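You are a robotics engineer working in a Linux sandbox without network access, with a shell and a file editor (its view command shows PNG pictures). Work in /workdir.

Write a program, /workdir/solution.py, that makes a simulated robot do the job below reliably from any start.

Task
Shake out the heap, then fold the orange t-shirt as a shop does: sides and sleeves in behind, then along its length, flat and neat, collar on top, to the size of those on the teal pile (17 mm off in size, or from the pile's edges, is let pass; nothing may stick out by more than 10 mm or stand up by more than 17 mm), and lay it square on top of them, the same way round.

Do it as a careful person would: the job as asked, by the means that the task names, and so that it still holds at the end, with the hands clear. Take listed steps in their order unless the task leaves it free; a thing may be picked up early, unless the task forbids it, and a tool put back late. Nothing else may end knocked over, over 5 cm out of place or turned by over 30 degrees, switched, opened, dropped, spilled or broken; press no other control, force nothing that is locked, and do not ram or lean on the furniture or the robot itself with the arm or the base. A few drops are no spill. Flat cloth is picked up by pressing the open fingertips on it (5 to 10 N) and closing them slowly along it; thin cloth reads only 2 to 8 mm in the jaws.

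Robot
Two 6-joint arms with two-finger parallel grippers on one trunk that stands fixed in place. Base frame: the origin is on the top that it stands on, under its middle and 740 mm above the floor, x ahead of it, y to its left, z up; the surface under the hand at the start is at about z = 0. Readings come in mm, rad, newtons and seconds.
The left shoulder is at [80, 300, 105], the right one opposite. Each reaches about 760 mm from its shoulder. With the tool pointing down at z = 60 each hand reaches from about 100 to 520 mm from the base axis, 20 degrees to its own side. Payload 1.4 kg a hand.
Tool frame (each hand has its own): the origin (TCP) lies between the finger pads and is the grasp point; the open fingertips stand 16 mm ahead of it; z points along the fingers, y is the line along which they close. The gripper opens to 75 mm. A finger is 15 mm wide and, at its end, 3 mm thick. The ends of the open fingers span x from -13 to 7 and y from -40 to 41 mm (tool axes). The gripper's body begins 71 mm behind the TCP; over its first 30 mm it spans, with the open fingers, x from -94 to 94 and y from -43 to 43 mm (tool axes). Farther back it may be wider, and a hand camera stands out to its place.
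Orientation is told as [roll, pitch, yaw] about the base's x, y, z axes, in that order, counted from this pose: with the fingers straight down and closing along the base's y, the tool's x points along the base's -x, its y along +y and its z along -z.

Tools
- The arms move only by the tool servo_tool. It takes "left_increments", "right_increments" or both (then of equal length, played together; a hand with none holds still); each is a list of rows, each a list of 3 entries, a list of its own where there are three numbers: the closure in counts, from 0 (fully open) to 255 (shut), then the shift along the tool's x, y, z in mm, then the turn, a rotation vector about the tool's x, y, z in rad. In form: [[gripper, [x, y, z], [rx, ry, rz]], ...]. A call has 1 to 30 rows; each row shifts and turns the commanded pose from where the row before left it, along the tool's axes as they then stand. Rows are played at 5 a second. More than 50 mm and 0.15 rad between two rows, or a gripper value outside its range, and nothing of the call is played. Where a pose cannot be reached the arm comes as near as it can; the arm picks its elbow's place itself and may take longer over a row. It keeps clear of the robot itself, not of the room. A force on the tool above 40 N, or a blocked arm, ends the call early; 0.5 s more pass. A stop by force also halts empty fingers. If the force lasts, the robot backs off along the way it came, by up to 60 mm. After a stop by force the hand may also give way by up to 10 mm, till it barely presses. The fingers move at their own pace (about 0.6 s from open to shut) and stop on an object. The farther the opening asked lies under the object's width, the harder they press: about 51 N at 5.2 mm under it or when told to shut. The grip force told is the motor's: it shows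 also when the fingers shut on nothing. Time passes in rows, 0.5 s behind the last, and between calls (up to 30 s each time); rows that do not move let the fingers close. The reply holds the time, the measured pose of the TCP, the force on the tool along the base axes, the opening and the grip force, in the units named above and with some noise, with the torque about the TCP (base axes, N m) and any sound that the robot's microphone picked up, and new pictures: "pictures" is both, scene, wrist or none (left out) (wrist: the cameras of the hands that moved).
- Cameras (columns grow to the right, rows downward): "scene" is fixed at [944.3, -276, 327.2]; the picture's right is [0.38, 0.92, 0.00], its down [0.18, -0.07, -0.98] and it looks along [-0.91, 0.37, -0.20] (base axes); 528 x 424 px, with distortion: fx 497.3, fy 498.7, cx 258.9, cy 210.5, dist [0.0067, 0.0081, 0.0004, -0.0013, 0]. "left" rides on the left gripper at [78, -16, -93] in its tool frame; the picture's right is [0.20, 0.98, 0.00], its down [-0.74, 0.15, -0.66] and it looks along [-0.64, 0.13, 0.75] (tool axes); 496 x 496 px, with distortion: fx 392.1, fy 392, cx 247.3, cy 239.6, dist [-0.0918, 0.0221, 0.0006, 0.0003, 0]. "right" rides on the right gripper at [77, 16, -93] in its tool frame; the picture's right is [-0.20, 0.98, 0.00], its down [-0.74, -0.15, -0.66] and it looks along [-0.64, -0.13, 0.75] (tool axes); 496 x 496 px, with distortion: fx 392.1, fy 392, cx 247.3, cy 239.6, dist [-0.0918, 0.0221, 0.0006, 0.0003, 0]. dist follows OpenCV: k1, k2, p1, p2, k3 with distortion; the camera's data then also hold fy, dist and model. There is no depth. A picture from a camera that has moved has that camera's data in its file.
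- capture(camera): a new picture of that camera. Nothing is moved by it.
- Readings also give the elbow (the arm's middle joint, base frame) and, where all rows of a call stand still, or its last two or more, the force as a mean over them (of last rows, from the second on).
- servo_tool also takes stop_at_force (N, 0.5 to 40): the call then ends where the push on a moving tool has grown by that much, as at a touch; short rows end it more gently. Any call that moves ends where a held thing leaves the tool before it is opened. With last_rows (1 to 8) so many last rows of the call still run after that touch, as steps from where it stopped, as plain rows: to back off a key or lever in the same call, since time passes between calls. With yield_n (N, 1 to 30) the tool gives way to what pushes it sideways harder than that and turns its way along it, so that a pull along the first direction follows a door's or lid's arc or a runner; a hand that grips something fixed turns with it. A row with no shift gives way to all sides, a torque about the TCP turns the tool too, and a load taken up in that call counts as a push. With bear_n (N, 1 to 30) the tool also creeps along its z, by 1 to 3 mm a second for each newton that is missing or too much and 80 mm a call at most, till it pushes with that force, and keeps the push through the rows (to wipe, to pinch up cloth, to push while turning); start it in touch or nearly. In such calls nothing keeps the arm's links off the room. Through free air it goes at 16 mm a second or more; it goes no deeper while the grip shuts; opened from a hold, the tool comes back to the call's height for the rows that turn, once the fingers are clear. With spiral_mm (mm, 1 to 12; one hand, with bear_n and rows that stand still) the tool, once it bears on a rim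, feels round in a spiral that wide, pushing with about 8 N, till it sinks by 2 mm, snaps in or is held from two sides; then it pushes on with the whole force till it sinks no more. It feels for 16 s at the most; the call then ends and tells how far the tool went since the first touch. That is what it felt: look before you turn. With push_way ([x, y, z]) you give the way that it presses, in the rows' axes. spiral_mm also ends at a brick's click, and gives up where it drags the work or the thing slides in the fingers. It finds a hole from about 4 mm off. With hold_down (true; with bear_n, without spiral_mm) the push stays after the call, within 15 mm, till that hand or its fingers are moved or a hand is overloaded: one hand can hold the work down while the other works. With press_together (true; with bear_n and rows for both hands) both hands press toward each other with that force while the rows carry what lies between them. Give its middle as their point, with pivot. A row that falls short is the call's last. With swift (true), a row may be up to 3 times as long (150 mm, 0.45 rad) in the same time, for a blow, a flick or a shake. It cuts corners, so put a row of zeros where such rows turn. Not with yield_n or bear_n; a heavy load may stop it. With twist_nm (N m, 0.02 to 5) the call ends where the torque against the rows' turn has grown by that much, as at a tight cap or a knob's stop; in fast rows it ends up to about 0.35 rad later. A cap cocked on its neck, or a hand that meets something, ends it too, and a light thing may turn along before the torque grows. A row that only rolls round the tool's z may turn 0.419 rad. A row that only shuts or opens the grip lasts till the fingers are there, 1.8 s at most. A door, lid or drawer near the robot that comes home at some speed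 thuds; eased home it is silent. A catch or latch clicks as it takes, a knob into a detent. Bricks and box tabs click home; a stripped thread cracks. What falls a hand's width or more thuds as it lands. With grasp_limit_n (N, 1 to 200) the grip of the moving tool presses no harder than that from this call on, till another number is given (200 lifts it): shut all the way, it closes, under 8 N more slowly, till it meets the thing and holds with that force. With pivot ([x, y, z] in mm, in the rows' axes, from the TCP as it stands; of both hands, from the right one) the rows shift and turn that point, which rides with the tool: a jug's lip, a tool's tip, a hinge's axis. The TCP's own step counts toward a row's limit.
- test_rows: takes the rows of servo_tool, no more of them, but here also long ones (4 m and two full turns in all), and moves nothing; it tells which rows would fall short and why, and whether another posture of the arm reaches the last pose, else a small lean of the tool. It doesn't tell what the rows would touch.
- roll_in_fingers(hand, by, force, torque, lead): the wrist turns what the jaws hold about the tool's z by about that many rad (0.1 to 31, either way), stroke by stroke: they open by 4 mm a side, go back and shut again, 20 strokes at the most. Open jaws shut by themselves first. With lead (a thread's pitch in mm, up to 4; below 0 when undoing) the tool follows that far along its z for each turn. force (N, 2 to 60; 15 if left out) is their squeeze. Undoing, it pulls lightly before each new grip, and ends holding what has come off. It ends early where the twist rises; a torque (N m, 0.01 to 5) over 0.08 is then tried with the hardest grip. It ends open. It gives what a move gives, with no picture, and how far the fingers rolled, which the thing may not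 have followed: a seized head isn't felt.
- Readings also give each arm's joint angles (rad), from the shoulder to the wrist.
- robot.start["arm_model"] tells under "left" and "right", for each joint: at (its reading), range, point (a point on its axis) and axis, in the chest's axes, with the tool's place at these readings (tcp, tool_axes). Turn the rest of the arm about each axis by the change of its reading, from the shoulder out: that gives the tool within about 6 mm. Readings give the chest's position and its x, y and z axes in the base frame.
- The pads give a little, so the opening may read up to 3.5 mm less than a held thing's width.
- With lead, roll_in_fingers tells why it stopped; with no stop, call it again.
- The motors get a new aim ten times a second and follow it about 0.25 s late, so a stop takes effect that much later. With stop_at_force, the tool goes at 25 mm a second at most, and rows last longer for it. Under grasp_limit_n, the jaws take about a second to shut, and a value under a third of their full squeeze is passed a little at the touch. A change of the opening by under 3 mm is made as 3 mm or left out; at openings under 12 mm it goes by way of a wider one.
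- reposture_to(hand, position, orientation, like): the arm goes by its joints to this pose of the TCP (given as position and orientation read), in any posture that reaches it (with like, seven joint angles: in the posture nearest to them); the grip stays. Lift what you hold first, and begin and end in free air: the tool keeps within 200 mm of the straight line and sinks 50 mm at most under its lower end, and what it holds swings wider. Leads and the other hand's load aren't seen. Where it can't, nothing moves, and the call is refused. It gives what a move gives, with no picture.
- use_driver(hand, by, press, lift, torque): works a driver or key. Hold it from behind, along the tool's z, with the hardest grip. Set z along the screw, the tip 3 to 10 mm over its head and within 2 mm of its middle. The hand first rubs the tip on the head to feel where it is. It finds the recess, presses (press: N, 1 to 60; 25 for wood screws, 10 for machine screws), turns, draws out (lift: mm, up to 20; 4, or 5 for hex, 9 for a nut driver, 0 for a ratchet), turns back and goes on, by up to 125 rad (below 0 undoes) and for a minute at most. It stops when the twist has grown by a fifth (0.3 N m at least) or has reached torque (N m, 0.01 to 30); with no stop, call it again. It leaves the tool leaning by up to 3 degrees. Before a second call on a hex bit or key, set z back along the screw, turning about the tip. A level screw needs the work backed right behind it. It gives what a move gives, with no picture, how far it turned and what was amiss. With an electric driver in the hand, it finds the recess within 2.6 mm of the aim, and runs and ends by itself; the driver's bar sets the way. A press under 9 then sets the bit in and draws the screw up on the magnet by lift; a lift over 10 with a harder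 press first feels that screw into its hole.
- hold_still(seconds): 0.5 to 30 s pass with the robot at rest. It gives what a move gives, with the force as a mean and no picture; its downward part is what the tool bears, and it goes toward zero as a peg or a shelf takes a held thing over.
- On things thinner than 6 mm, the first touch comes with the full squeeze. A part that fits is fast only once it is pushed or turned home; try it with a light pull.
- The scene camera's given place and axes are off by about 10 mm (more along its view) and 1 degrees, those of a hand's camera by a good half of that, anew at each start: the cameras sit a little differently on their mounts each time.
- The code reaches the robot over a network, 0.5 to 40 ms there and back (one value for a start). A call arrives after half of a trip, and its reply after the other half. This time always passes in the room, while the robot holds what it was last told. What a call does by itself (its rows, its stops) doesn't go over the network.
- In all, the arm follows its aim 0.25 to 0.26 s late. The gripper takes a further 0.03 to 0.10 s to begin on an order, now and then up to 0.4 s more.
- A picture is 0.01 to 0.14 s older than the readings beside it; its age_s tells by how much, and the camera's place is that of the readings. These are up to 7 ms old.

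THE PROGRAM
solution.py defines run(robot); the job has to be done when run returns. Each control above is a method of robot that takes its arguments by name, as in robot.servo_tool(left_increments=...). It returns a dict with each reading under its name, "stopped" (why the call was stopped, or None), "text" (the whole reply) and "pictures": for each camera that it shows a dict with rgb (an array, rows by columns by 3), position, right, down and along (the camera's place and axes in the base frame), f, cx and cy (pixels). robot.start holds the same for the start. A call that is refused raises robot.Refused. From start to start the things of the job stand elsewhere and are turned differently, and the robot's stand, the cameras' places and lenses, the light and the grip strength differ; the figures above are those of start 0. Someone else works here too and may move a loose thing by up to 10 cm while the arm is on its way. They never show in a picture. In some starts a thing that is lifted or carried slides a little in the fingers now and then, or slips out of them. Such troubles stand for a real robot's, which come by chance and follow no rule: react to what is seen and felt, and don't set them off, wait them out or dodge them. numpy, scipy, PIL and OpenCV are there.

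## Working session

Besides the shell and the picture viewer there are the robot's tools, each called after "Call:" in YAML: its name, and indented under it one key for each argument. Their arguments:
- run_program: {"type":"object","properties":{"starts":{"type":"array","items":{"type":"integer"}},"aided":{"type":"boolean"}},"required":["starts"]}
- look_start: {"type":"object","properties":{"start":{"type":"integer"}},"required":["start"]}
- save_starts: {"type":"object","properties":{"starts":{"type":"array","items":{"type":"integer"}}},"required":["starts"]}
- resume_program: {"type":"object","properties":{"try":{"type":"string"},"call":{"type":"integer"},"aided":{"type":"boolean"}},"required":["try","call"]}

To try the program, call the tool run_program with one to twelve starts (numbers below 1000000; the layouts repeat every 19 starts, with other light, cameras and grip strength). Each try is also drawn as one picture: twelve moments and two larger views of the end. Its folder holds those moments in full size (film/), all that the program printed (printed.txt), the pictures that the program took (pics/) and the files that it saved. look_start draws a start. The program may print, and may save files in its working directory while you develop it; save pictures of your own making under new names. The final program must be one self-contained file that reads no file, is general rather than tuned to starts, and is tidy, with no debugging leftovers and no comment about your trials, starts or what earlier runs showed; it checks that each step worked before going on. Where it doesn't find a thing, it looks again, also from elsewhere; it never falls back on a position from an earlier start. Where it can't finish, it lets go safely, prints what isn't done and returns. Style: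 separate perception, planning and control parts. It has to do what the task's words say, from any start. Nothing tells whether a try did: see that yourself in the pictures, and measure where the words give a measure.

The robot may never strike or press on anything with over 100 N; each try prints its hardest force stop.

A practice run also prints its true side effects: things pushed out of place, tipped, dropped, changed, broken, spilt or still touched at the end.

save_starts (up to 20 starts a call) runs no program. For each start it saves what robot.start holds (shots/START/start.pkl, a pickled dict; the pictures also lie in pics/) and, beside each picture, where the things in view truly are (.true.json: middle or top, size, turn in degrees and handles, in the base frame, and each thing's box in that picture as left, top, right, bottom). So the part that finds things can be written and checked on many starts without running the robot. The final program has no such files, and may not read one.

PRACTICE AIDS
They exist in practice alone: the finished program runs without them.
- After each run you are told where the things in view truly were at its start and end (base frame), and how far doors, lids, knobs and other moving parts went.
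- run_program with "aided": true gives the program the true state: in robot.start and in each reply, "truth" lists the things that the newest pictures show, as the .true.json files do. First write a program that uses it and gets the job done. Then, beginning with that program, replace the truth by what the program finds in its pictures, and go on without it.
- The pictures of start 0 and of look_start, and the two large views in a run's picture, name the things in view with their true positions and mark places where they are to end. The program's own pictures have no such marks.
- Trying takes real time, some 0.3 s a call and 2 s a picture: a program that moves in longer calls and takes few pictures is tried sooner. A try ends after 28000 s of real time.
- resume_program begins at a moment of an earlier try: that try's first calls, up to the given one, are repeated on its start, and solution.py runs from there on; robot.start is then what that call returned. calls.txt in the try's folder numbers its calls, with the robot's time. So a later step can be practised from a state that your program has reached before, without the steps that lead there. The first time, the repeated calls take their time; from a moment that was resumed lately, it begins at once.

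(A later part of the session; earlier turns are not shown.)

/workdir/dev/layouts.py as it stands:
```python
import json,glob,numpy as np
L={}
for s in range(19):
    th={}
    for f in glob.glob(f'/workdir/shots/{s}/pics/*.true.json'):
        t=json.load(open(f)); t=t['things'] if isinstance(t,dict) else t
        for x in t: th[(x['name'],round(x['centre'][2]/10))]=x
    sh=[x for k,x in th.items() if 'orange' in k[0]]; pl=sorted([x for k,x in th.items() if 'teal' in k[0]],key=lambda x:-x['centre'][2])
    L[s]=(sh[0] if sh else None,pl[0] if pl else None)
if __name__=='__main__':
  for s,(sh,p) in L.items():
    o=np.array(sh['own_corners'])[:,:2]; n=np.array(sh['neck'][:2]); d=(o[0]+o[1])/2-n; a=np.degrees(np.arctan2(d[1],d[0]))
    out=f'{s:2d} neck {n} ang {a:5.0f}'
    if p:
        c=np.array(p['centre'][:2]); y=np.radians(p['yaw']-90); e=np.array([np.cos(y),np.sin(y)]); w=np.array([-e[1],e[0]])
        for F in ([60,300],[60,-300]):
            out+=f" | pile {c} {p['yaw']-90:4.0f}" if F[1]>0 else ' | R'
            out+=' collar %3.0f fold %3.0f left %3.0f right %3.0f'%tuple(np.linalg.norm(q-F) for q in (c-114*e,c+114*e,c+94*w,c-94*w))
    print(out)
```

```bash
cd /workdir && cat src/f_job.py src/x_dev.py
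```

```text
# ---------------------------------------------------------------- the job

class Job:
    """The steps in their order. Each looks first, has a few tries, and checks what it did."""
    TRIES = 3

    def __init__(self, robot):
        self.driver = Driver(robot)
        self.eyes = Eyes(self.driver)
        self.hands = Hands(self.driver, self.eyes)
        self.postures = self.driver.postures
        self.room = self.pile = None
        self.shirt, self.folded = None, []      # the shirt's frame and its folded sides, till it is folded in half
        self.packet = self.slants = None

    def steps(self):
        return [("finding the shirt and the pile", self.survey),
                ("laying the shirt out within reach", self.spread_out),
                *(("folding in a side and its sleeve", lambda side=side: self.fold_side(side)) for side in SideFold.ORDER),
                ("folding the shirt along its length", self.fold_in_half),
                ("turning it the same way round as the pile", self.turn_packet),
                ("laying it on the pile", self.lay_on_pile),
                ("flattening it square on the pile", self.finish)]

    # ---- looking

    def survey(self):
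        """Look over the table, find the flat shirt and calibrate both arms on it; then find the pile."""
        arms, views = self.driver.arms, []
        for _ in range(self.TRIES):
            views += self.eyes.sweep()
            shirt, _, _ = match_outline(whole_table(views, CLOTH_Z), OUTLINE, np.radians(np.arange(-180, 180, 4)))
            if shirt is not None:
                corners = shirt.world([[410, 140], [410, -140], [120, 190], [120, -190]])
                views += self.eyes.study("right", corners) + self.eyes.study("left", corners)
                self.shirt, misfit = calibrate(arms, views, self.eyes.learn_fingers(views), shirt)
                if misfit < 3.0:
                    break
                for arm in arms.values():
                    arm.errors = np.zeros_like(arm.errors)
                views = []
        else:
            raise Trouble("no orange shirt was found lying open")
        self.room = Room(arms, self.shirt)
        self.find_pile(rough_pile(views))

    def find_pile(self, guess):
        for _ in range(self.TRIES):
            guess = guess or rough_pile(self.eyes.sweep())
            if guess is not None:
                views = self.eyes.look_round(guess)
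                self.pile = fit_pile(views, guess)
                if self.pile and np.linalg.norm(self.pile.frame.origin - guess.origin) < 30:
                    self.room.set_pile(self.pile)
                    self.postures.obstacles = pile_as_balls(self.pile)
                    return
                guess = rough_pile(views)
        raise Trouble("the teal pile was not found")

    def find_cloth(self, guess, outline, z):
        """Look at the cloth where it should be, and farther afield if it isn't all there. Returns frame and views."""
        low, high = outline.min(0), outline.max(0)
        middle, spread = (low + high) / 2, np.maximum((high - low) / 2 - [110, 170], [0, 0])
        spots = [middle + spread * way for way in ([-1, -1], [1, -1], [1, 1], [-1, 1])[:4 if spread[1] else 2]]
        angles, frame = guess.angle + np.radians(np.arange(-40, 41, 4)), guess
        for _ in range(self.TRIES):
            views = self.eyes.look_over(frame.world(spots))
            found, agreement, cover = match_outline(whole_table(views, z), outline, angles)
            if agreement > 0.8 and cover > 0.75 and np.linalg.norm(found.world(middle) - frame.world(middle)) < 50:
                return found, views
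            if found is None:
                found = match_outline(whole_table(self.eyes.sweep(), z), outline, angles)[0]
            frame = found or frame
        raise Trouble("the shirt does not lie as it should")

    def find_shirt(self):
        frame, views = self.find_cloth(self.shirt, shirt_outline(self.folded), CLOTH_Z)
        self.shirt = refit(views, frame, self.folded)
        return views

    def find_strip(self):
        """The shirt with both sides folded in, as wide as it is at the shoulders."""
        points = cloth_points(self.find_shirt(), self.shirt, 5.5)
        strip = fit_piece(points, self.shirt.angle)
        low, high = side_edges(points, strip.collar, [CollarFold.GRIP_U + 4])[0]
        aside = (low + high) / 2
        return Piece(strip.frame.at([0, aside / 2], -aside / strip.length), strip.length, high - low)

    def find_packet(self):
        frame, views = self.find_cloth(self.packet.frame, self.packet.outline, 12.0)
        views += [self.eyes.look_at(other_hand(self.eyes.handiest(frame.origin)), frame.origin)]
        self.packet = fit_piece(cloth_points(views, frame, 12.0), frame.angle)

    # ---- bringing the cloth within reach

    def slide_to(self, piece, end, z, force):
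        slide = plan_slide(self.postures, piece, end, z)
        if slide is None:
            raise Trouble("no hand can slide the shirt")
        self.hands.slide(slide, force)

    def place_shirt(self, strains):
        """Slide the open shirt to where these moves are easy. Returns False if there is no such place."""
        for _ in range(self.TRIES):
            if worst_strain(strains, self.postures, self.shirt, 6.0) < 6.0:
                break
            outline = shirt_outline(self.folded)
            place = self.room.best_place(self.shirt, outline, np.linspace(-0.3, 0.3, 7), np.arange(-160, 161, 20), strains, 20.0)
            if place is None:
                return False
            low, high = np.clip([outline.min(0), outline.max(0)], [0, -166], [434, 166])
            self.slide_to(Piece(self.shirt.at((low + high) / 2), *(high - low)), place.at((low + high) / 2), CLOTH_Z, 6.0)
            self.shirt = place
            self.find_shirt()
        return True

    def spread_out(self):
        """Put the shirt where all its folds can be made, or else both side folds."""
        self.find_shirt()
        sides = [side_strain(side) for side in SideFold.ORDER]
        self.place_shirt(sides + [collar_strain(436.0, 178.0, 201.0)]) or self.place_shirt(sides)

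    def place_strip(self):
        """Slide the strip to where both hands can fold it."""
        for _ in range(self.TRIES):
            strip = self.find_strip()
            strains = [collar_strain(strip.length, strip.width)]
            now = worst_strain(strains, self.postures, strip.frame, 300.0)
            place = now > 10 and self.room.best_place(strip.frame, strip.outline, np.linspace(-0.9, 0.9, 13),
                                                      np.arange(-200, 201, 25), strains, min(45.0, now - 8))
            if not place:
                return strip
            self.slide_to(strip, place, 8.0, 7.0)
            self.shirt = place.at(strip.frame.local(self.shirt.origin))
        return self.find_strip()

    # ---- folding

    def fold_side(self, side):
        fold = SideFold(side)
        for attempt in range(self.TRIES):
            if attempt:
                self.find_shirt()
            self.place_shirt([side_strain(side)])
            if self.take_sleeve_over(fold) and self.press_side(fold):
                return
        raise Trouble("the sleeve could not be taken over")

    def take_sleeve_over(self, fold):
        driver, hands, shirt = self.driver, self.hands, self.shirt
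        hand = fold.plan(self.postures, shirt, hands.FEASIBLE)[1]
        view, = self.eyes.look_from(hands.prepare({hand: fold.outline(shirt)}, 55.0))
        sleeve, agreement = find_part([view], shirt, fold.sleeve, 75, 24, 0.2, cell=1.0)
        if agreement < 0.5:
            return False
        landed = hands.pinch(hand, lambda share_open: fold.grip(sleeve, share_open))
        tip, tool = driver.pose(hand)
        held = hands.holding(1.0, hands=[hand])
        if held:
            dragged = Frame(shirt.origin + tip[:2] - landed, shirt.angle)
            driver.follow({hand: fold.course(dragged, sleeve, tool, tip[:2], sleeve.local(landed), 16)})
        hands.let_go(hand, -fold.onward @ shirt.axes * held)
        return held

    def press_side(self, fold):
        """Check the new fold and pat it flat. Returns False if the side still lies open."""
        side, stations = fold.side, np.linspace(25, 415, 8)
        views = self.eyes.look_over(self.shirt.world([[110, 20 * side], [340, 20 * side]]))
        self.shirt = refit(views, self.shirt, self.folded + [side])
        edge = side * side_edges(cloth_points(views, self.shirt, 8.0), self.shirt, stations)[:, int(side > 0)]
        if edge.max() > fold.line + 35:
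            return False
        self.folded.append(side)
        along = np.c_[stations, np.polyval(np.polyfit(stations, edge, 1), stations) - 12][::-1]
        spots = np.vstack([along, [[100, 15], [120, -35], [160, -5]]]) * [1, side]
        self.hands.pat(self.shirt.world(spots), CLOTH_Z, 35.0 + 10 * len(self.folded))
        return True

    def fold_in_half(self):
        hands = self.hands
        for _ in range(self.TRIES):
            strip = self.place_strip()
            fold = CollarFold(strip)
            hands.begin(fold.outline())
            if hands.nip(fold) and hands.holding(1.0):
                break
            hands.slip_out(fold.held)
        else:
            raise Trouble("the shoulders could not be taken")
        arch = fold.arch(32)
        if not hands.move(goals_of(arch)):
            raise Trouble("the arms were stopped over the fold")
        hands.slip_out({hand: course[-1] for hand, course in arch.items()})
        self.packet = Piece(strip.frame.at([strip.length / 2 - 90, 0], np.pi), 226.0, strip.width + 4)
        self.find_packet()
        if abs(self.packet.length - self.pile.length) > 45:
            raise Trouble("the fold did not halve the shirt")

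    # ---- stacking

    def turn_packet(self):
        """Turn the packet on the table till its collar is toward the robot and both hands can carry it."""
        for attempt in range(self.TRIES + 1):
            packet = self.packet
            if self.slants is None:
                turned = replace(packet, frame=Frame(packet.frame.origin, self.pile.frame.angle / 4 - 0.45))
                self.slants = Carry.best_slants(Postures(self.driver.arms), turned, self.pile)
            if self.slants is None:
                raise Trouble("the pile is out of reach")
            strains = [carry_strain(packet, self.pile, self.slants)]
            now = worst_strain(strains, self.postures, packet.frame, 300.0)
            place = now > 15 and attempt < self.TRIES and self.room.best_place(
                packet.frame, packet.outline, wrap(np.arange(-0.75, 0.2, 0.15) - packet.frame.angle),
                np.arange(-120, 121, 30), strains, min(50.0, now - 10))
            if not place:
                return
            self.slide_to(packet, place.at([0, 0], 0.04 * (place.angle - packet.frame.angle)), 8.0, 8.0)
            self.packet = replace(packet, frame=place)
            self.find_packet()

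    def lay_on_pile(self):
        hands = self.hands
        for attempt in range(self.TRIES):
            self.find_pile(self.pile.frame)
            self.find_packet()
            self.turn_packet()
            carry = Carry(self.packet, self.pile, self.slants)
            hands.begin(carry.outline())
            if hands.scoop(carry) and hands.holding(4.8 if attempt < self.TRIES - 1 else 1.0):
                break
            hands.slip_out(carry.held)
        else:
            raise Trouble("the folded shirt could not be taken up")
        hands.bias = {hand: np.zeros(3) for hand in HANDS}
        low, up = carry.slack(carry.held, 65.0), carry.slack(carry.held, carry.HEIGHT)
        over, near = carry.slack(carry.laid, carry.HEIGHT), carry.slack(carry.laid, PILE_TOP + 60)
        for first, second, steps in ((carry.held, low, 6), (low, up, 6), (up, over, 20), (over, near, 5)):
            if not hands.glide(first, second, steps) or not hands.holding(1.0):
                raise Trouble("the folded shirt was lost on the way")
        hands.correct({hand: jaws.goal() for hand, jaws in near.items()}, (1, 1, 1))
        hands.glide(near, carry.laid, 6)
        hands.slip_out(carry.laid)

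    def finish(self):
        pile = self.pile
        spots = [[u, v] for u, row in ((90, (-70, 70)), (15, (70, -70)), (-55, (-70, 0, 70))) for v in row]
        self.eyes.park(*HANDS)
        self.hands.pat(pile.frame.world(spots), PILE_TOP + 10, 60.0)
        views = self.eyes.look_round(pile.frame)
        self.eyes.park(*HANDS)
        uv = footprint(views, pile.frame, ORANGE, np.arange(PILE_TOP, PILE_TOP + 40, 4))
        if len(uv) < 5000:
            raise Trouble("the shirt does not lie on the pile")
        beyond = np.r_[-uv.min(0), uv.max(0)] - np.tile([pile.length, pile.width], 2) / 2
        print("The shirt lies on the pile, %.0f by %.0f mm; its edges are at most %.0f mm off the pile's."
              % (*np.ptp(uv, axis=0), np.abs(beyond).max()))
        if np.abs(beyond).max() > 17:
            raise Trouble("the shirt does not lie square")


def run(robot):
    job = Job(robot)
    steps = job.steps()
    for number, (_, step) in enumerate(steps):
        try:
            step()
        except (Trouble, robot.Refused) as trouble:
            print(f"Stopped: {trouble}. Not done: " + "; ".join(name for name, _ in steps[number:]) + ".")
            job.hands.put_down()
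            return


# ================================================================ DEV OVERLAY
import pickle, time, os, sys, re, traceback
np.set_printoptions(precision=1, suppress=True, linewidth=200)
T0 = time.time()
LOG = open('log.txt', 'w')
START = int(re.findall(r'start(\d+)', os.getcwd())[-1]) if 'start' in os.getcwd() else -1
NCALL, PICS, JOB = [0], set(), [None]
def say(*a):
    print(*a, file=LOG, flush=True)
def things(reply, name='orange'):
    t = reply.get('truth') or []
    t = t['things'] if isinstance(t, dict) else t
    return [x for x in t if name in x['name']]
def fmt(f):
    if isinstance(f, Piece): return fmt(f.frame) + ' %.0fx%.0f' % (f.length, f.width)
    return '(%.0f,%.0f,%.2f)' % (*f.origin, f.angle) if isinstance(f, Frame) else str(f)
def callers(n=5):
    f, out = sys._getframe(2), []
    while f and len(out) < n:
        if f.f_code.co_name not in ('wrapped', '<listcomp>', '<lambda>', 'play'): out.append(f.f_code.co_name)
        f = f.f_back
    return out
_play = Driver.play
def play(self, paths, pictures='none', *a, **k):
    who = callers()
    if pictures == 'none' and who[0] != 'travel' and PICS & set(who[:4]): pictures = 'both'
    ok = _play(self, paths, pictures, *a, **k)
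    r = self.reply
    for h in paths:
        p, R = self.pose(h); c, _ = self.aimed(h)
        say(f"  [{NCALL[0]}] {'<'.join(who[:3]):28s} t={r['clock']:.1f} real={time.time()-T0:.0f} {h[0]} aim{c} off{p-c} z{np.round(R[:,2]*100).astype(int)} F{np.array(r[h+'_wrist_force'])} w={r[h+'_gripper_width']}", '' if ok else 'FAIL %s %s' % (r['stopped'], [x for x in r['text'].split('\n') if 'reach' in x]))
    if not ok: say('R FAIL', NCALL[0], '<'.join(who[:3]), r['stopped'], [x for x in r['text'].split('\n') if 'reach' in x])
    return ok
Driver.play = play
class Counted:
    def __init__(s, r): s.r = r; s.start = r.start; s.Refused = r.Refused
    def __getattr__(s, n):
        def f(*a, **k):
            NCALL[0] += 1
            return getattr(s.r, n)(*a, **k)
        return f
def tell(frame, tag):
    for x in things(JOB[0].driver.reply):
        say('R  ', tag, 'own', np.c_[frame.local(np.array(x['own_corners'])), np.array(x['own_corners'])[:, 2]].round().astype(int).tolist(), 'neck', frame.local(x['neck']).round(), 'top', x['top_z'], 'open', x['lies_open'])
def draw(views, frame, name, z=8, ur=(-60, 500), vr=(-300, 300), us=(0, 217, 434)):
    t = TopView(views, frame, ur, vr, z, 1.0); im = t.rgb.copy()
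    for v in (-94.5, 94.5): im[::6, int(v - vr[0])] = (0, 0, 255)
    for u in us: im[int(u - ur[0]), ::6] = (0, 0, 255)
    cv2.imwrite(name + '.png', im[..., ::-1])
def draw_piece(views, frame, name, z): draw(views, frame, name, z, (-180, 180), (-170, 170), (-114.5, 114.5))
def after(owner, name, fn):
    old = owner[name] if isinstance(owner, dict) else getattr(owner, name)
    def wrapped(*a, **k):
        r = old(*a, **k); fn(r, *a, **k); return r
    owner.__setitem__(name, wrapped) if isinstance(owner, dict) else setattr(owner, name, wrapped)
G = globals(); LAST = {}
def W(): return [JOB[0].driver.width(h) for h in HANDS]
def keep(name, views):
    pickle.dump([(v.rgb, v.labels, v.lens, v.distortion, v.camera()) for v in views], open(name + '.pkl', 'wb'))
def _shirt(r, job):
    say('R shirt', NCALL[0], fmt(job.shirt), job.folded, [tuple(e) for e in side_edges(cloth_points(r, job.shirt, 6), job.shirt, (20, 60, 120, 200, 280, 350, 420)).astype(int).tolist()] if job.folded else '')
    draw(r, job.shirt, 'v%03d_shirt' % NCALL[0], 5); tell(job.shirt, 'shirt')
def _packet(r, job):
    say('R packet', NCALL[0], fmt(job.packet)); draw_piece(LAST['pts'], job.packet.frame, 'v%03d_packet' % NCALL[0], 15); tell(job.packet.frame, 'packet')
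def _pile(r, views, frame):
    say('R pile', NCALL[0], fmt(r), [(r.frame.local(x['centre']).round().tolist(), round(float(np.degrees(wrap(np.radians(x['yaw'] - 90) - r.frame.angle))), 1)) for x in things(JOB[0].driver.reply, 'teal')] if r else '')
    if r: draw_piece(views, r.frame, 'v_pile', 36); keep('pile', views)
def extent(p, name):
    rows = [p[np.abs(p[:, 0] - u) < 4, 1] for u in (-85, -60, -30, 0, 40, 85)]; cols = [p[np.abs(p[:, 1] - v) < 4, 0] for v in (-70, 0, 70)]
    c, s, a = cv2.minAreaRect(np.float32(p)); a = (a + 45) % 90 - 45
    say('R', name, 'box u', p[:, 0].min(), p[:, 0].max(), 'v', p[:, 1].min(), p[:, 1].max(), 'rect', np.round(c), np.round(sorted(s)), round(a, 1), 'sides', [(int(r.min()), int(r.max())) for r in rows if len(r)], 'ends', [(int(r.min()), int(r.max())) for r in cols if len(r)])
def _foot(r, views, frame, label, *a):
    if label == ORANGE and len(r):
        extent(r, 'FINAL'); draw_piece(views, frame, 'v%03d_final' % NCALL[0], 60); tell(frame, 'final'); keep('final', views)
after(Job, 'find_shirt', _shirt); after(Job, 'find_packet', _packet); after(G, 'fit_pile', _pile); after(G, 'footprint', _foot)
after(G, 'cloth_points', lambda r, views, *a: LAST.update(pts=views))
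after(Job, 'find_strip', lambda r, job: say('R strip', fmt(r)))
after(G, 'match_outline', lambda r, *a: say('   match', fmt(r[0]), round(r[1], 2), round(r[2], 2)))
after(G, 'find_part', lambda r, v, shirt, *a, **k: say('R   sleeve', shirt.local(r[0].world(a[0])) - a[0], round(r[0].angle - shirt.angle, 2), round(r[1], 2)))
after(G, 'calibrate', lambda r, *a: say('R calibrated', fmt(r[0]), round(r[1], 2)))
after(G, 'plan_slide', lambda r, p, piece, end, z: say('R slide', NCALL[0], fmt(piece.frame), '->', fmt(end), r and {h: (p.round().tolist(), round(l, 1)) for h, (p, l) in r.presses.items()}))
after(Hands, 'pinch', lambda r, *a: say('R   pinch', NCALL[0], W())); after(Hands, 'nip', lambda r, *a: say('R   nip', NCALL[0], r, W()))
after(Hands, 'scoop', lambda r, h, c: say('R   scoop', NCALL[0], r, W(), JOB[0].slants))
after(Hands, 'prepare', lambda r, h, o, *a: say('R   plan', callers()[1:3], round(h.postures.search(o, h.driver.aim)[0]), h.flipped))
def side_views(piece, z, name):
    job = JOB[0]; d = job.driver; ims = []
    for frame, side, far in ((piece.frame, -1, piece.width / 2), (piece.frame.at([0, 0], np.pi / 2), 1, piece.length / 2), (piece.frame, 1, piece.width / 2)):
        opts = []
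        for h in HANDS:
            for u in (-100, 100):
                g = Jaws(frame, side, u, far + 110, z + 45, 1.4, toe=-np.sign(u) * 0, opening=75.).goal()
                for gg in (g, g.flipped()):
                    for c, q, fl in d.postures.beginnings(h, [gg], 25):
                        tip, tool = d.arms[h].true_pose(q); eye = tip + tool @ job.eyes.mount[h][0]; ax = tool @ job.eyes.mount[h][1]
                        loc = ax.T @ (lifted(piece.frame.origin, z) - eye); opts.append((abs(loc[1] / loc[2] + .25) + c / 100, h, q))
        if opts and min(o[0] for o in opts) < .6:
            _, h, q = min(opts, key=lambda o: o[0]); job.eyes.park(other_hand(h)); d.travel({h: q}, {h: 75.}, z + 130, 'wrist')
            ims.append(np.rot90(d.reply['pictures'][h]['rgb'], 1 if d.pose(h)[1][2, 1] > 0 else -1)); job.hands.rise(h); job.eyes.park(h)
    if ims: cv2.imwrite(name + '.png', np.hstack(ims)[..., ::-1])
_survey = Job.survey
def survey(job):
    f = f'/workdir/cache/{START}.pkl'
    if not os.path.exists(f):
        _survey(job); pickle.dump((job.driver.robot.start, {h: job.driver.arms[h].errors for h in HANDS}, (job.shirt.origin, job.shirt.angle), job.eyes.fingers), open(f, 'wb')); return
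    _, e, sh, job.eyes.fingers = pickle.load(open(f, 'rb'))
    for h in HANDS: job.driver.arms[h].errors = e[h]
    job.shirt = Frame(*sh); job.room = Room(job.driver.arms, job.shirt); job.eyes.park(*HANDS)
    exec(open('/workdir/dev/layouts.py').read().split('if __name__')[0], LAST); p = LAST['L'][START % 19][1]
    job.find_pile(Frame(np.array(p['centre'][:2]), np.radians(p['yaw'] - 90)))
Job.survey = survey
def state(job): return dict(start=job.driver.robot.start, errors={h: job.driver.arms[h].errors for h in HANDS}, fingers=job.eyes.fingers, shirt=(job.shirt.origin, job.shirt.angle), folded=list(job.folded), table=job.room.table, slants=job.slants, **{k: v and (v.frame.origin, v.frame.angle, v.length, v.width) for k, v in (('pile', job.pile), ('packet', job.packet))})
HOOKS, RESUME, STOP = {}, None, 99
def run(robot):
    r, first = Counted(robot), 0
    if robot.start['clock'] > 0:
        s = pickle.load(open(f'/workdir/runs/{RESUME[0]}/state{RESUME[1]}.pkl', 'rb')); first = RESUME[1]; r.start = s['start']
    job = JOB[0] = Job(r); d = job.driver
    if first:
        d.reply = robot.start; job.eyes.fingers = s['fingers']; job.shirt = Frame(*s['shirt']); job.folded = s['folded']; job.slants = s['slants']
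        for h in HANDS: d.arms[h].errors = s['errors'][h]; d.take_up(h); d.opening[h] = d.width(h)
        job.pile, job.packet = (v and Piece(Frame(v[0], v[1]), v[2], v[3]) for v in (s['pile'], s['packet']))
        job.room = Room(d.arms, job.shirt); job.room.table = s['table']; job.room.set_pile(job.pile); d.postures.obstacles = pile_as_balls(job.pile)
    HOOKS.get('init', lambda j: 0)(job)
    for k, (name, step) in list(enumerate(job.steps()))[first:STOP]:
        if k: pickle.dump(state(job), open(f'state{k}.pkl', 'wb'))
        say('R == step', k, name, 'at call', NCALL[0], 't', round(d.reply['clock']), 'real', round(time.time() - T0))
        try:
            step(); HOOKS.get(k, lambda j: 0)(job)
        except Exception as e:
            say('R TROUBLE', repr(e), '' if isinstance(e, Trouble) else traceback.format_exc()); print('TROUBLE', repr(e)); job.hands.put_down(); return
```

Call:
run_program:
  starts: [14,6,17,16]
  aided: true

```text
start 14: the program ran to its end; ended at 239 s after 81 calls; force stops 4, the hardest at 40 N; side effects: none; picture: runs/031_start14/film.png
truly, at the start (base frame, mm): orange t-shirt middle [334.0, -156.0, 2.0], its own corners (two of the hem, then the upper outer ends) [[558.0, 21.0, 2.0], [573.0, -312.0, 2.0], [231.0, -414.0, 3.0], [208.0, 91.0, 3.0]], the middle of its top edge [131.0, -165.0, 2.0], 100% lying open; folded teal t-shirt middle [386.0, 287.0, 31.0], turned 98.0 degrees; folded teal t-shirt middle [375.0, 277.0, 10.0], turned 95.0 degrees
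truly, at the end (base frame, mm): orange t-shirt middle [291.0, -30.0, 6.0], its own corners (two of the hem, then the upper outer ends) [[507.0, 45.0, 7.0], [514.0, -93.0, 6.0], [178.0, 28.0, 11.0], [178.0, -84.0, 17.0]], the middle of its top edge [92.0, -30.0, 2.0], 53% lying open; folded teal t-shirt middle [386.0, 287.0, 31.0], turned 98.0 degrees; folded teal t-shirt middle [375.0, 277.0, 10.0], turned 95.0 degrees
TROUBLE Trouble('the shoulders could not be taken')

start 6: the program ran to its end; ended at 323 s after 116 calls; force stops 0; side effects: none; picture: runs/031_start6/film.png
truly, at the start (base frame, mm): orange t-shirt middle [297.0, -73.0, 2.0], its own corners (two of the hem, then the upper outer ends) [[528.0, 94.0, 2.0], [529.0, -239.0, 2.0], [183.0, -326.0, 3.0], [181.0, 179.0, 3.0]], the middle of its top edge [94.0, -74.0, 2.0], 100% lying open; folded teal t-shirt middle [396.0, 424.0, 31.0], turned 89.0 degrees; folded teal t-shirt middle [386.0, 422.0, 10.0], turned 87.0 degrees
truly, at the end (base frame, mm): orange t-shirt middle [401.0, 414.0, 59.0], its own corners (two of the hem, then the upper outer ends) [[340.0, 371.0, 43.0], [340.0, 498.0, 43.0], [374.0, 436.0, 47.0], [378.0, 379.0, 55.0]], the middle of its top edge [322.0, 444.0, 43.0], 24% lying open; folded teal t-shirt middle [396.0, 424.0, 31.0], turned 89.0 degrees; folded teal t-shirt middle [386.0, 422.0, 10.0], turned 87.0 degrees
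The shirt lies on the pile, 206 by 216 mm; its edges are at most 24 mm off the pile's.
TROUBLE Trouble('the shirt does not lie square')

start 17: the program ran to its end; ended at 295 s after 110 calls; force stops 0; side effects: none; picture: runs/031_start17/film.png
truly, at the start (base frame, mm): orange t-shirt middle [282.0, -1.0, 2.0], its own corners (two of the hem, then the upper outer ends) [[512.0, 167.0, 2.0], [515.0, -165.0, 2.0], [169.0, -254.0, 3.0], [165.0, 250.0, 3.0]], the middle of its top edge [79.0, -3.0, 2.0], 100% lying open; folded teal t-shirt middle [344.0, 417.0, 31.0], turned 72.0 degrees; folded teal t-shirt middle [335.0, 415.0, 10.0], turned 69.0 degrees
truly, at the end (base frame, mm): orange t-shirt middle [347.0, 416.0, 55.0], its own corners (two of the hem, then the upper outer ends) [[261.0, 378.0, 47.0], [296.0, 505.0, 47.0], [325.0, 491.0, 57.0], [310.0, 357.0, 61.0]], the middle of its top edge [242.0, 451.0, 43.0], 27% lying open; folded teal t-shirt middle [344.0, 417.0, 31.0], turned 72.0 degrees; folded teal t-shirt middle [335.0, 415.0, 10.0], turned 69.0 degrees
The shirt lies on the pile, 224 by 201 mm; its edges are at most 14 mm off the pile's.

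start 16: the program ran to its end; ended at 226 s after 71 calls; force stops 0; side effects: none; picture: runs/031_start16/film.png
truly, at the start (base frame, mm): orange t-shirt middle [463.0, -340.0, 2.0], its own corners (two of the hem, then the upper outer ends) [[446.0, -55.0, 2.0], [727.0, -233.0, 2.0], [614.0, -572.0, 3.0], [188.0, -301.0, 3.0]], the middle of its top edge [354.0, -511.0, 2.0], 100% lying open; folded teal t-shirt middle [219.0, 76.0, 31.0], turned 150.0 degrees; folded teal t-shirt middle [221.0, 60.0, 10.0], turned 147.0 degrees
truly, at the end (base frame, mm): orange t-shirt middle [352.0, -249.0, 7.0], its own corners (two of the hem, then the upper outer ends) [[521.0, -100.0, 6.0], [559.0, -215.0, 12.0], [212.0, -255.0, 6.0], [288.0, -353.0, 23.0]], the middle of its top edge [181.0, -342.0, 2.0], 49% lying open; folded teal t-shirt middle [219.0, 76.0, 31.0], turned 150.0 degrees; folded teal t-shirt middle [221.0, 60.0, 10.0], turned 147.0 degrees
TROUBLE Trouble('the shirt does not lie as it should')
```

```bash
cd /workdir; for s in 14 6 17 16; do echo "=== $s"; grep ^R runs/031_start$s/log.txt | cut -c1-330; done
```

```text
=== 14
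R == step 0 finding the shirt and the pile at call 0 t 0 real 0
R pile 5 (375,290,0.12) 218x186 [([10.0, -4.0], 1.0), ([-2.0, -12.0], -2.0)]
R == step 1 laying the shirt out within reach at call 5 t 10 real 9
R shirt 10 (129,-167,0.05) [] 
R   shirt own [[438, 166, 2], [436, -167, 2], [89, -251, 3], [92, 254, 3]] neck [2. 2.] top 8.0 open 1.0
R slide 10 (346,-156,0.05) -> (306,-16,0.05) {'left': ([-71.0, 126.0], np.float64(1.6)), 'right': ([-71.0, -126.0], np.float64(1.6))}
R   plan ['slide', 'slide_to'] 1 []
R shirt 21 (88,-38,0.04) [] 
R   shirt own [[437, 162, 2], [429, -171, 2], [92, -249, 2], [91, 253, 2]] neck [3. 2.] top 8.0 open 1.0
R == step 2 folding in a side and its sleeve at call 21 t 64 real 85
R   plan ['fold_side', 'run'] 12 ['right']
R   sleeve [3. 2.] 0.04 0.95
R   pinch 26 [74.9, 4.0]
R == step 3 folding in a side and its sleeve at call 38 t 113 real 209
R   plan ['fold_side', 'run'] 6 []
R   sleeve [-4.  4.] 0.0 0.95
R   pinch 43 [74.9, 4.3]
R == step 4 folding the shirt along its length at call 54 t 161 real 337
R shirt 57 (86,-44,0.08) [-1, 1] [(-84, 94), (-88, 92), (-90, 92), (-97, 86), (-95, 82), (-99, 84), (-101, 82)]
R   shirt own [[427, 56, 7], [423, -82, 6], [97, 65, 11], [88, -47, 17]] neck [ 8. 13.] top 25.0 open 0.53
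R strip (297,-31,0.04) 431x182
R   plan ['fold_in_half', 'run'] 22 []
R FAIL 61 move<nip<fold_in_half stopped in row 3 (left hand): the force on the tool passed its limit at 40 N (the readings are from after the stop); the commanded pose is now the measured one []
R   nip 61 False [17.8, 17.8]
R shirt 66 (81,-56,0.06) [-1, 1] [(-72, 104), (-76, 106), (-77, 104), (-81, 102), (-77, 100), (-81, 102), (-83, 102)]
R   shirt own [[431, 76, 7], [430, -62, 6], [102, 78, 11], [95, -33, 17]] neck [12. 25.] top 25.0 open 0.53
R strip (297,-32,0.04) 432x182
R   plan ['fold_in_half', 'run'] 22 []
R FAIL 68 move<descend<nip stopped in row 4 (left hand): the force on the tool passed its limit at 40 N (the readings are from after the stop); the commanded pose is now the measured one []
R FAIL 70 move<nip<fold_in_half stopped in row 3 (left hand): the force on the tool passed its limit at 40 N (the readings are from after the stop); the commanded pose is now the measured one []
R   nip 70 False [17.8, 17.8]
R shirt 75 (81,-53,0.06) [-1, 1] [(-74, 100), (-78, 100), (-81, 100), (-85, 98), (-81, 96), (-83, 98), (-87, 98)]
R   shirt own [[431, 72, 7], [430, -66, 6], [102, 75, 11], [95, -37, 17]] neck [13. 22.] top 25.0 open 0.53
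R strip (297,-31,0.04) 432x180
R   plan ['fold_in_half', 'run'] 22 []
R FAIL 79 move<nip<fold_in_half stopped in row 1 (left hand): the force on the tool passed its limit at 40 N (the readings are from after the stop); the commanded pose is now the measured one []
R   nip 79 False [30.4, 29.7]
R TROUBLE Trouble('the shoulders could not be taken') 
=== 6
R == step 0 finding the shirt and the pile at call 0 t 0 real 0
R pile 5 (396,426,-0.02) 217x183 [([-0.0, -2.0], 0.2), ([-10.0, -4.0], -1.8)]
R == step 1 laying the shirt out within reach at call 5 t 9 real 9
R shirt 10 (95,-73,0.00) [] 
R   shirt own [[434, 166, 2], [434, -167, 2], [88, -253, 3], [87, 252, 3]] neck [-1. -1.] top 9.0 open 1.0
R slide 10 (312,-73,0.00) -> (332,-33,0.00) {'left': ([-71.0, 126.0], np.float64(1.6)), 'right': ([-71.0, -126.0], np.float64(1.6))}
R   plan ['slide', 'slide_to'] 0 []
R shirt 21 (109,-38,-0.02) [] 
R   shirt own [[432, 159, 2], [418, -173, 2], [92, -252, 2], [84, 253, 2]] neck [ 1. -1.] top 14.0 open 1.0
R == step 2 folding in a side and its sleeve at call 21 t 47 real 63
R   plan ['fold_side', 'run'] 9 ['right']
R   sleeve [3. 1.] 0.04 0.95
R   pinch 26 [75.0, 4.2]
R == step 3 folding in a side and its sleeve at call 38 t 96 real 191
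R   plan ['fold_side', 'run'] 6 []
R   sleeve [-4. -3.] 0.04 0.94
R   pinch 43 [75.0, 4.8]
R == step 4 folding the shirt along its length at call 54 t 143 real 335
R shirt 57 (98,-0,-0.10) [-1, 1] [(-106, 64), (-108, 76), (-108, 76), (-106, 72), (-112, 76), (-114, 78), (-112, 80)]
R   shirt own [[424, 55, 6], [427, -75, 18], [100, 39, 9], [89, -72, 14]] neck [ 12. -21.] top 27.0 open 0.54
R strip (313,-39,-0.11) 430x186
R   plan ['fold_in_half', 'run'] 13 []
R   nip 62 True [3.1, 3.4]
R packet 70 (440,-53,3.05) 221x192
R   packet own [[-78, -73, 6], [-81, 56, 13], [-36, 6, 5], [-21, -39, 16]] neck [-104.    8.] top 44.0 open 0.28
R == step 5 turning it the same way round as the pile at call 76 t 196 real 440
R slide 76 (440,-53,3.05) -> (410,-53,5.63) {'right': ([0.0, 0.0], np.float64(0.5))}
R   plan ['slide', 'slide_to'] 1 ['right']
R packet 86 (427,-35,5.39) 225x195
R   packet own [[-80, -74, 6], [-76, 53, 14], [-34, 4, 5], [-21, -49, 10]] neck [-102.   10.] top 43.0 open 0.28
R == step 6 laying it on the pile at call 86 t 245 real 533
R pile 90 (397,425,-0.03) 217x183 [([-1.0, -1.0], 0.8), ([-11.0, -4.0], -1.2)]
R packet 95 (427,-34,5.39) 226x194
R   packet own [[-79, -75, 6], [-75, 53, 14], [-33, 4, 5], [-20, -50, 10]] neck [-101.   10.] top 43.0 open 0.28
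R   plan ['lay_on_pile', 'run'] 37 []
R   scoop 100 True [7.3, 7.3] {'left': (0.6, 1.2), 'right': (0.0, 1.2)}
R == step 7 flattening it square on the pile at call 106 t 293 real 711
R FINAL box u -104.0 101.5 v -115.5 100.5 rect [-7. -4.] [203. 206.] -7.7 sides [(-87, 94), (-94, 97), (-103, 100), (-108, 96), (-114, 93), (-82, 69)] ends [(-104, 80), (-80, 91), (-96, 88)]
R   final own [[-55, -56, 43], [-59, 71, 43], [-23, 10, 47], [-17, -47, 55]] neck [-75.  16.] top 82.0 open 0.24
R TROUBLE Trouble('the shirt does not lie square') 
=== 17
R == step 0 finding the shirt and the pile at call 0 t 0 real 0
R pile 5 (342,421,-0.33) 221x182 [([3.0, -3.0], 0.8), ([-5.0, -8.0], -2.2)]
R == step 1 laying the shirt out within reach at call 5 t 8 real 8
R shirt 10 (78,-3,0.01) [] 
R   shirt own [[435, 165, 2], [435, -167, 2], [88, -252, 3], [89, 252, 3]] neck [1. 0.] top 8.0 open 1.0
R == step 2 folding in a side and its sleeve at call 10 t 19 real 18
R   plan ['fold_side', 'run'] 9 ['left']
R   sleeve [-0.  1.] 0.0 0.91
R   pinch 16 [3.6, 74.9]
R == step 3 folding in a side and its sleeve at call 27 t 70 real 131
R   plan ['fold_side', 'run'] 14 []
R   sleeve [-4. -3.] 0.04 0.91
R   pinch 32 [74.6, 3.0]
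R == step 4 folding the shirt along its length at call 43 t 117 real 274
R shirt 46 (80,-2,-0.03) [-1, 1] [(-82, 96), (-82, 98), (-84, 96), (-82, 90), (-84, 92), (-82, 90), (-78, 89)]
R   shirt own [[424, 69, 6], [418, -66, 7], [90, 67, 6], [88, -55, 18]] neck [7. 9.] top 25.0 open 0.52
R strip (294,-4,-0.04) 435x182
R   plan ['fold_in_half', 'run'] 20 []
R   nip 51 True [3.0, 2.6]
R packet 59 (419,-9,3.09) 224x187
R   packet own [[-75, -65, 6], [-71, 71, 6], [-33, 61, 18], [-10, -68, 10]] neck [-105.    1.] top 37.0 open 0.27
R FAIL 61 travel<side_views<run stopped in row 12 (right hand): the arm was blocked (forearm on something outside); the commanded pose is now the measured one []
R == step 5 turning it the same way round as the pile at call 63 t 168 real 380
R slide 63 (419,-9,3.09) -> (389,21,5.63) {'right': ([0.0, 0.0], np.float64(1.6))}
R   plan ['slide', 'slide_to'] 1 ['right']
R packet 74 (392,16,5.47) 220x184
R   packet own [[-73, -65, 6], [-71, 69, 6], [-36, 63, 18], [-7, -70, 10]] neck [-101.    0.] top 35.0 open 0.27
R == step 6 laying it on the pile at call 74 t 201 real 469
R pile 79 (342,420,-0.32) 221x182 [([3.0, -2.0], 0.3), ([-5.0, -7.0], -2.7)]
R packet 83 (392,17,5.48) 220x184
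R   packet own [[-72, -65, 6], [-70, 69, 6], [-35, 63, 18], [-7, -70, 10]] neck [-100.    0.] top 35.0 open 0.27
R   plan ['lay_on_pile', 'run'] 33 []
R   scoop 88 True [7.6, 7.3] {'left': (0.8, 0.6), 'right': (0.0, 1.2)}
R == step 7 flattening it square on the pile at call 94 t 245 real 615
R FINAL box u -119.0 104.5 v -96.0 105.0 rect [-7.  4.] [201. 224.] 0.0 sides [(-94, 105), (-96, 103), (-96, 103), (-94, 100), (-93, 97), (-88, 90)] ends [(-105, 101), (-107, 104), (-113, 103)]
R   final own [[-63, -65, 47], [-70, 66, 47], [-38, 62, 57], [-10, -70, 61]] neck [-104.   -2.] top 75.0 open 0.27
=== 16
R == step 0 finding the shirt and the pile at call 0 t 0 real 0
R pile 5 (220,75,1.04) 216x180 [([1.0, 1.0], 0.5), ([-12.0, -9.0], -2.5)]
R == step 1 laying the shirt out within reach at call 5 t 9 real 9
R shirt 9 (355,-512,1.01) [] 
R   shirt own [[435, 167, 2], [435, -165, 2], [88, -251, 3], [90, 254, 3]] neck [1. 1.] top 8.0 open 1.0
R slide 9 (471,-329,1.01) -> (451,-329,1.01) {'right': ([-88.0, 126.0], 0.0)}
R   plan ['slide', 'slide_to'] 0 []
R shirt 18 (352,-512,1.00) [] 
R   shirt own [[435, 167, 2], [435, -166, 2], [90, -251, 2], [89, 253, 2]] neck [2. 1.] top 7.0 open 1.0
R slide 18 (468,-329,1.00) -> (448,-329,1.00) {'right': ([-88.0, 126.0], 0.0)}
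R   plan ['slide', 'slide_to'] 0 []
R shirt 27 (348,-513,1.01) [] 
R   shirt own [[435, 167, 2], [435, -165, 2], [90, -251, 2], [89, 253, 2]] neck [2. 1.] top 7.0 open 1.0
R == step 2 folding in a side and its sleeve at call 27 t 76 real 111
R   plan ['fold_side', 'run'] 19 ['right']
R   sleeve [1. 4.] 0.0 0.93
R   pinch 32 [75.0, 3.0]
R == step 3 folding in a side and its sleeve at call 42 t 126 real 253
R   plan ['fold_side', 'run'] 11 []
R   sleeve [1. 0.] 0.04 0.91
R   pinch 47 [75.0, 2.4]
R == step 4 folding the shirt along its length at call 57 t 171 real 367
R shirt 59 (335,-499,0.96) [-1, 1] [(-88, 88), (-88, 86), (-86, 84), (-84, 82), (-82, 82), (-82, 82), (-77, 80)]
R   shirt own [[415, 60, 6], [401, -61, 12], [70, 61, 5], [90, -60, 23]] neck [1. 3.] top 25.0 open 0.49
R strip (452,-329,0.97) 436x174
R slide 59 (452,-329,0.97) -> (352,-229,0.52) {'right': ([-44.0, 47.0], 0.0)}
R   plan ['slide', 'slide_to'] 1 []
R TROUBLE Trouble('the shirt does not lie as it should') 
```

```bash
cd /workdir && ls runs/031_start17 runs/031_start6 runs/031_start14 runs/031_start16 | head -100; cat dev/sheet.py; python3 dev/sheet.py 4 450 runs/031_start17/v046_shirt.png runs/031_start17/v059_packet.png runs/031_start17/v083_packet.png runs/031_start17/v*_final.png runs/031_start6/v057_shirt.png runs/031_start6/v070_packet.png runs/031_start6/v095_packet.png runs/031_start6/v*_final.png
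```

```text
runs/031_start14:
calls.txt
film
film.png
log.txt
pics
pile.pkl
printed.txt
solution.py
state1.pkl
state2.pkl
state3.pkl
state4.pkl
v010_shirt.png
v021_shirt.png
v057_shirt.png
v066_shirt.png
v075_shirt.png
v_pile.png

runs/031_start16:
calls.txt
film
film.png
log.txt
pics
pile.pkl
printed.txt
solution.py
state1.pkl
state2.pkl
state3.pkl
state4.pkl
v009_shirt.png
v018_shirt.png
v027_shirt.png
v059_shirt.png
v_pile.png

runs/031_start17:
calls.txt
film
film.png
final.pkl
log.txt
pics
pile.pkl
printed.txt
s_final.png
s_packet.png
solution.py
state1.pkl
state2.pkl
state3.pkl
state4.pkl
state5.pkl
state6.pkl
state7.pkl
v010_shirt.png
v046_shirt.png
v059_packet.png
v074_packet.png
v083_packet.png
v104_final.png
v_pile.png

runs/031_start6:
calls.txt
film
film.png
final.pkl
log.txt
pics
pile.pkl
printed.txt
s_packet.png
solution.py
state1.pkl
state2.pkl
state3.pkl
state4.pkl
state5.pkl
state6.pkl
state7.pkl
v010_shirt.png
v021_shirt.png
v057_shirt.png
v070_packet.png
v086_packet.png
v095_packet.png
v116_final.png
v_pile.png
import sys,glob,os
from PIL import Image,ImageDraw
def sheet(files,out='/workdir/tmp.png',cols=4,w=400):
    ims=[Image.open(f).convert('RGB') for f in files]
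    ims=[i.resize((w,int(i.height*w/i.width)),Image.LANCZOS) for i in ims]
    h=max(i.height for i in ims);rows=(len(ims)+cols-1)//cols
    W=Image.new('RGB',(w*min(cols,len(ims)),h*rows))
    for k,(i,f) in enumerate(zip(ims,files)):
        ImageDraw.Draw(i).text((3,3),os.path.basename(f)[:-4],fill=(255,255,0))
        W.paste(i,((k%cols)*w,(k//cols)*h))
    W.save(out)
if __name__=='__main__':
    sheet(sys.argv[3:],cols=int(sys.argv[1]),w=int(sys.argv[2]))
```

View /workdir/tmp.png

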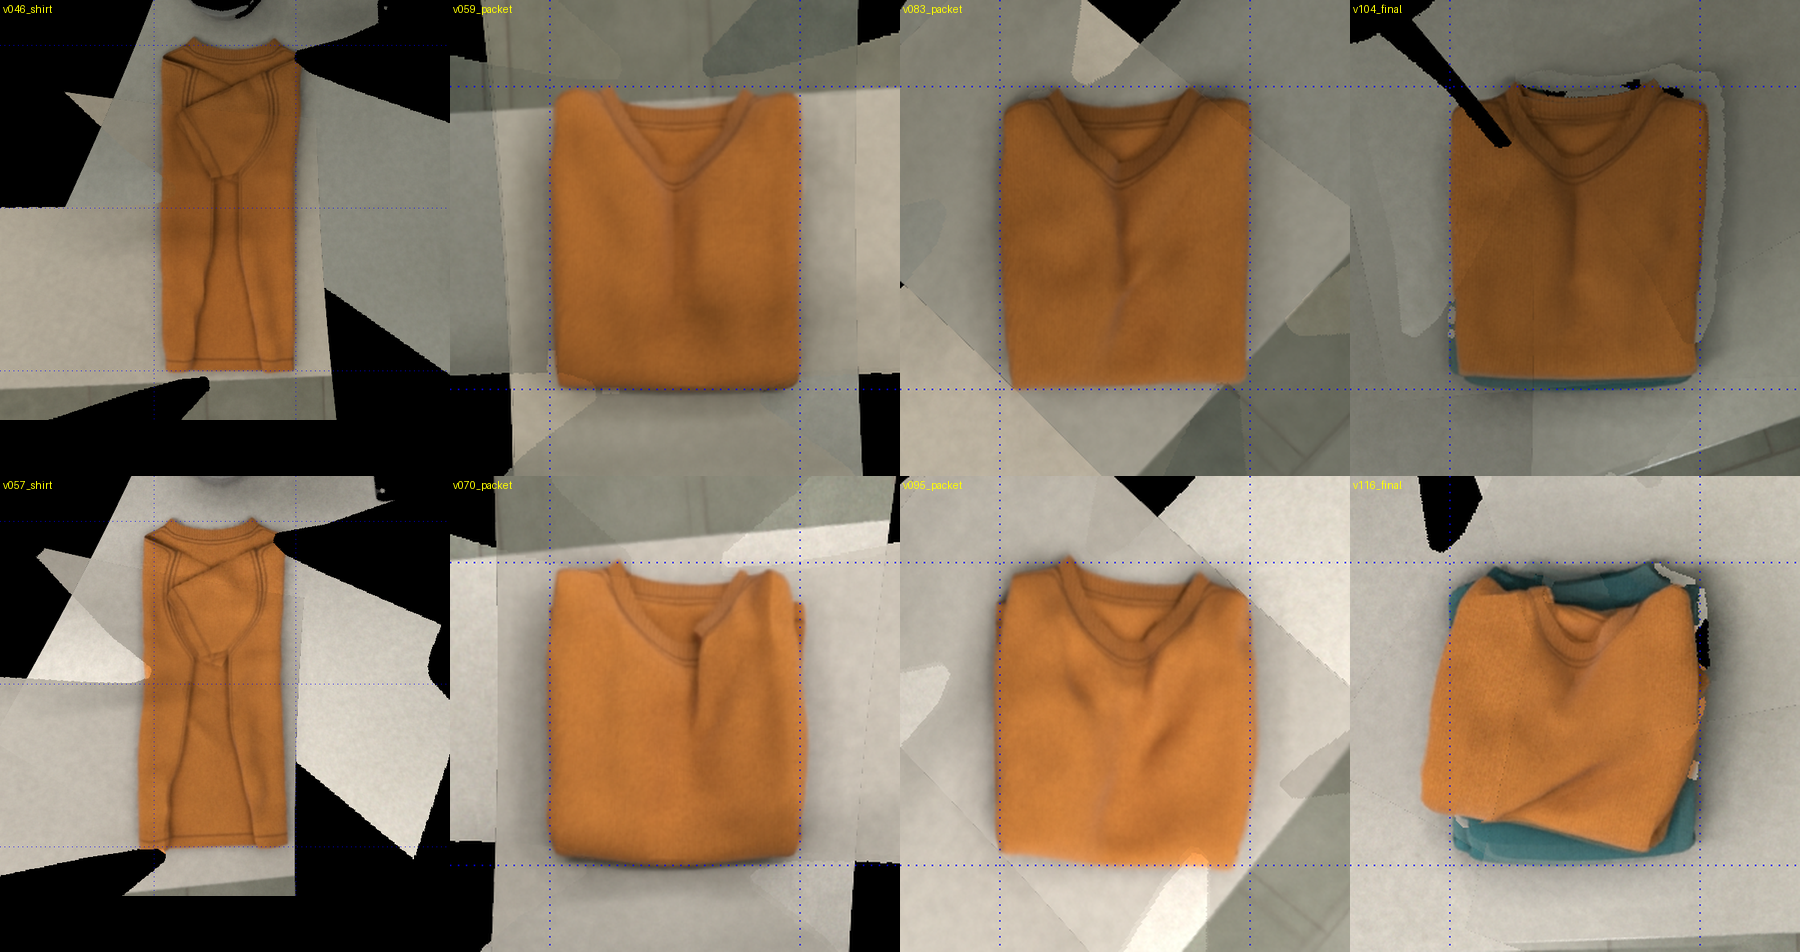

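```bash
cd /workdir && ls runs/031_start6/pics | grep -v json | tail -40 | tr '\n' ' '; grep -E "^\s+\[(9[6-9]|10[0-7])\]" runs/031_start6/log.txt | cut -c1-200; python3 dev/sheet.py 1 1500 runs/031_start17/s_packet.png runs/031_start17/s_final.png runs/031_start6/s_packet.png
```

```text
114_left.png 115_left.png 117_left.png 119_right.png 120_right.png 122_left.png 125_left.png 125_right.png 125_scene.png 126_left.png 126_right.png 126_scene.png 127_left.png 127_right.png 127_scene.png 128_left.png 128_right.png 128_scene.png 129_left.png 129_right.png 129_scene.png 130_left.png 130_right.png 130_scene.png 131_left.png 131_right.png 131_scene.png 132_left.png 132_right.png 132_scene.png 133_left.png 133_right.png 133_scene.png 134_left.png 134_right.png 134_scene.png 141_left.png 142_left.png 143_left.png 144_left.png   [96] travel<begin<lay_on_pile     t=269.2 real=554 l aim[492.8  46.4  96.6] off[-1.1 -1.1  4.4] z[-18 -93 -33] F[-3.5  0.2 -0.5] w=54.6 
  [96] travel<begin<lay_on_pile     t=269.2 real=554 r aim[344.4 -92.   96.6] off[ 4.9  1.5 -1.3] z[ 74  59 -31] F[ 1.7 -0.5 -0.2] w=54.0 
  [97] move<descend<scoop           t=270.7 real=559 l aim[492.8  46.4  36.6] off[0.2 1.  1.8] z[-22 -92 -33] F[-4.2 -0.1  0.4] w=54.6 
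  [97] move<descend<scoop           t=270.7 real=559 r aim[344.4 -92.   36.6] off[ 0.7  0.5 -1.2] z[ 74  59 -32] F[-0.1  0.2  0.1] w=54.0 
  [98] move<scoop<lay_on_pile       t=273.3 real=571 l aim[481.6   9.3  23.7] off[3.7 5.3 4. ] z[-26 -91 -33] F[4.5 3.  3.1] w=54.3 
  [98] move<scoop<lay_on_pile       t=273.3 real=571 r aim[367.5 -73.3  23.1] off[-1.8 -1.5  8.8] z[ 75  59 -31] F[-1.  -2.8  1.5] w=53.8 
  [99] move<scoop<lay_on_pile       t=275.5 real=586 l aim[483.5  20.2 -10.6] off[ 0.8 -3.1 17.2] z[-15 -88 -46] F[4.  0.6 2.1] w=7.6 
  [99] move<scoop<lay_on_pile       t=275.5 real=586 r aim[354.3 -83.1 -14. ] off[11.2 10.2 27.5] z[ 80  44 -41] F[-0.7 -0.8  2.9] w=7.3 
  [100] move<glide<scoop             t=277.1 real=598 l aim[485.1  20.3  23.1] off[0.6 0.  2.3] z[-19 -91 -37] F[-2.6  0.4  0.3] w=7.3 
  [100] move<glide<scoop             t=277.1 real=598 r aim[359.9 -79.6  23.1] off[0.5 1.3 0.1] z[ 76  54 -35] F[-0.6  1.2 -0.2] w=7.3 
  [101] move<glide<lay_on_pile       t=279.1 real=611 l aim[468.    7.2  65. ] off[3.1 1.3 6.1] z[-18 -70 -69] F[-2.8 -0.2 -0.3] w=7.3 
  [101] move<glide<lay_on_pile       t=279.1 real=611 r aim[377.6 -65.4  65. ] off[-1.9 -1.4 -5.2] z[ 56  45 -69] F[ 0.  -0.9 -1.2] w=7.0 
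  [102] move<glide<lay_on_pile       t=281.1 real=624 l aim[468.    7.2 150. ] off[ 7.6 -2.4 -0.7] z[ -7 -73 -68] F[ 0.2 -0.6 -0.8] w=7.3 
  [102] move<glide<lay_on_pile       t=281.1 real=624 r aim[377.6 -65.4 150. ] off[ 0.3 -0.  -6.6] z[ 56  45 -70] F[ 0.5 -0.5 -0.5] w=7.0 
  [103] move<glide<lay_on_pile       t=286.2 real=657 l aim[392.6 483.3 150. ] off[-0.3 -1.2  1. ] z[ 60 -57 -56] F[-0.8 -1.4 -0.9] w=7.3 
  [103] move<glide<lay_on_pile       t=286.2 real=657 r aim[389.  367.7 150. ] off[-0.3 -2.5  7.7] z[ 59  74 -33] F[-0.8 -2.   0.5] w=7.0 
  [104] move<glide<lay_on_pile       t=288.0 real=671 l aim[392.6 483.3 102. ] off[0.7 1.7 6.2] z[ 55 -61 -57] F[ 0.4  0.  -0.1] w=7.3 
  [104] move<glide<lay_on_pile       t=288.0 real=671 r aim[388.9 367.8 101.9] off[-2.  -0.5  2.4] z[ 56  73 -40] F[-0.7 -1.8  0.4] w=7.0 
  [105] move<glide<lay_on_pile       t=290.0 real=691 l aim[392.9 504.   55.7] off[ 1.5 -1.4  7.3] z[ 70 -66 -29] F[-0.4 -0.2  1.8] w=7.0 
  [105] move<glide<lay_on_pile       t=290.0 real=691 r aim[389.7 346.3  58.4] off[-0.8  1.5 10.4] z[ 14  93 -34] F[-0.2 -1.5  0.4] w=7.0 
  [106] move<slip_out<lay_on_pile    t=293.0 real=711 l aim[368.7 542.3 143.8] off[ 0.2  1.6 -3.7] z[ 83 -50 -25] F[0.6 0.  0.1] w=26.0 
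  [106] move<slip_out<lay_on_pile    t=293.0 real=711 r aim[388.4 301.1 146.5] off[-3.3  0.5  6.1] z[  2  94 -35] F[-3.2 -3.6 -0.8] w=26.3 
  [107] travel<park<finish           t=296.3 real=713 l aim[279.9 407.4 195.6] off[ 1.8  2.  -1.4] z[ 23  12 -97] F[-0.2  1.2 -0.3] w=75.0 
  [107] travel<park<finish           t=296.3 real=713 r aim[ 284.5 -419.2  207.4] off[-5.4  1.1 -8.1] z[ 33 -11 -94] F[-0.8  0.6 -1.4] w=74.8 
```

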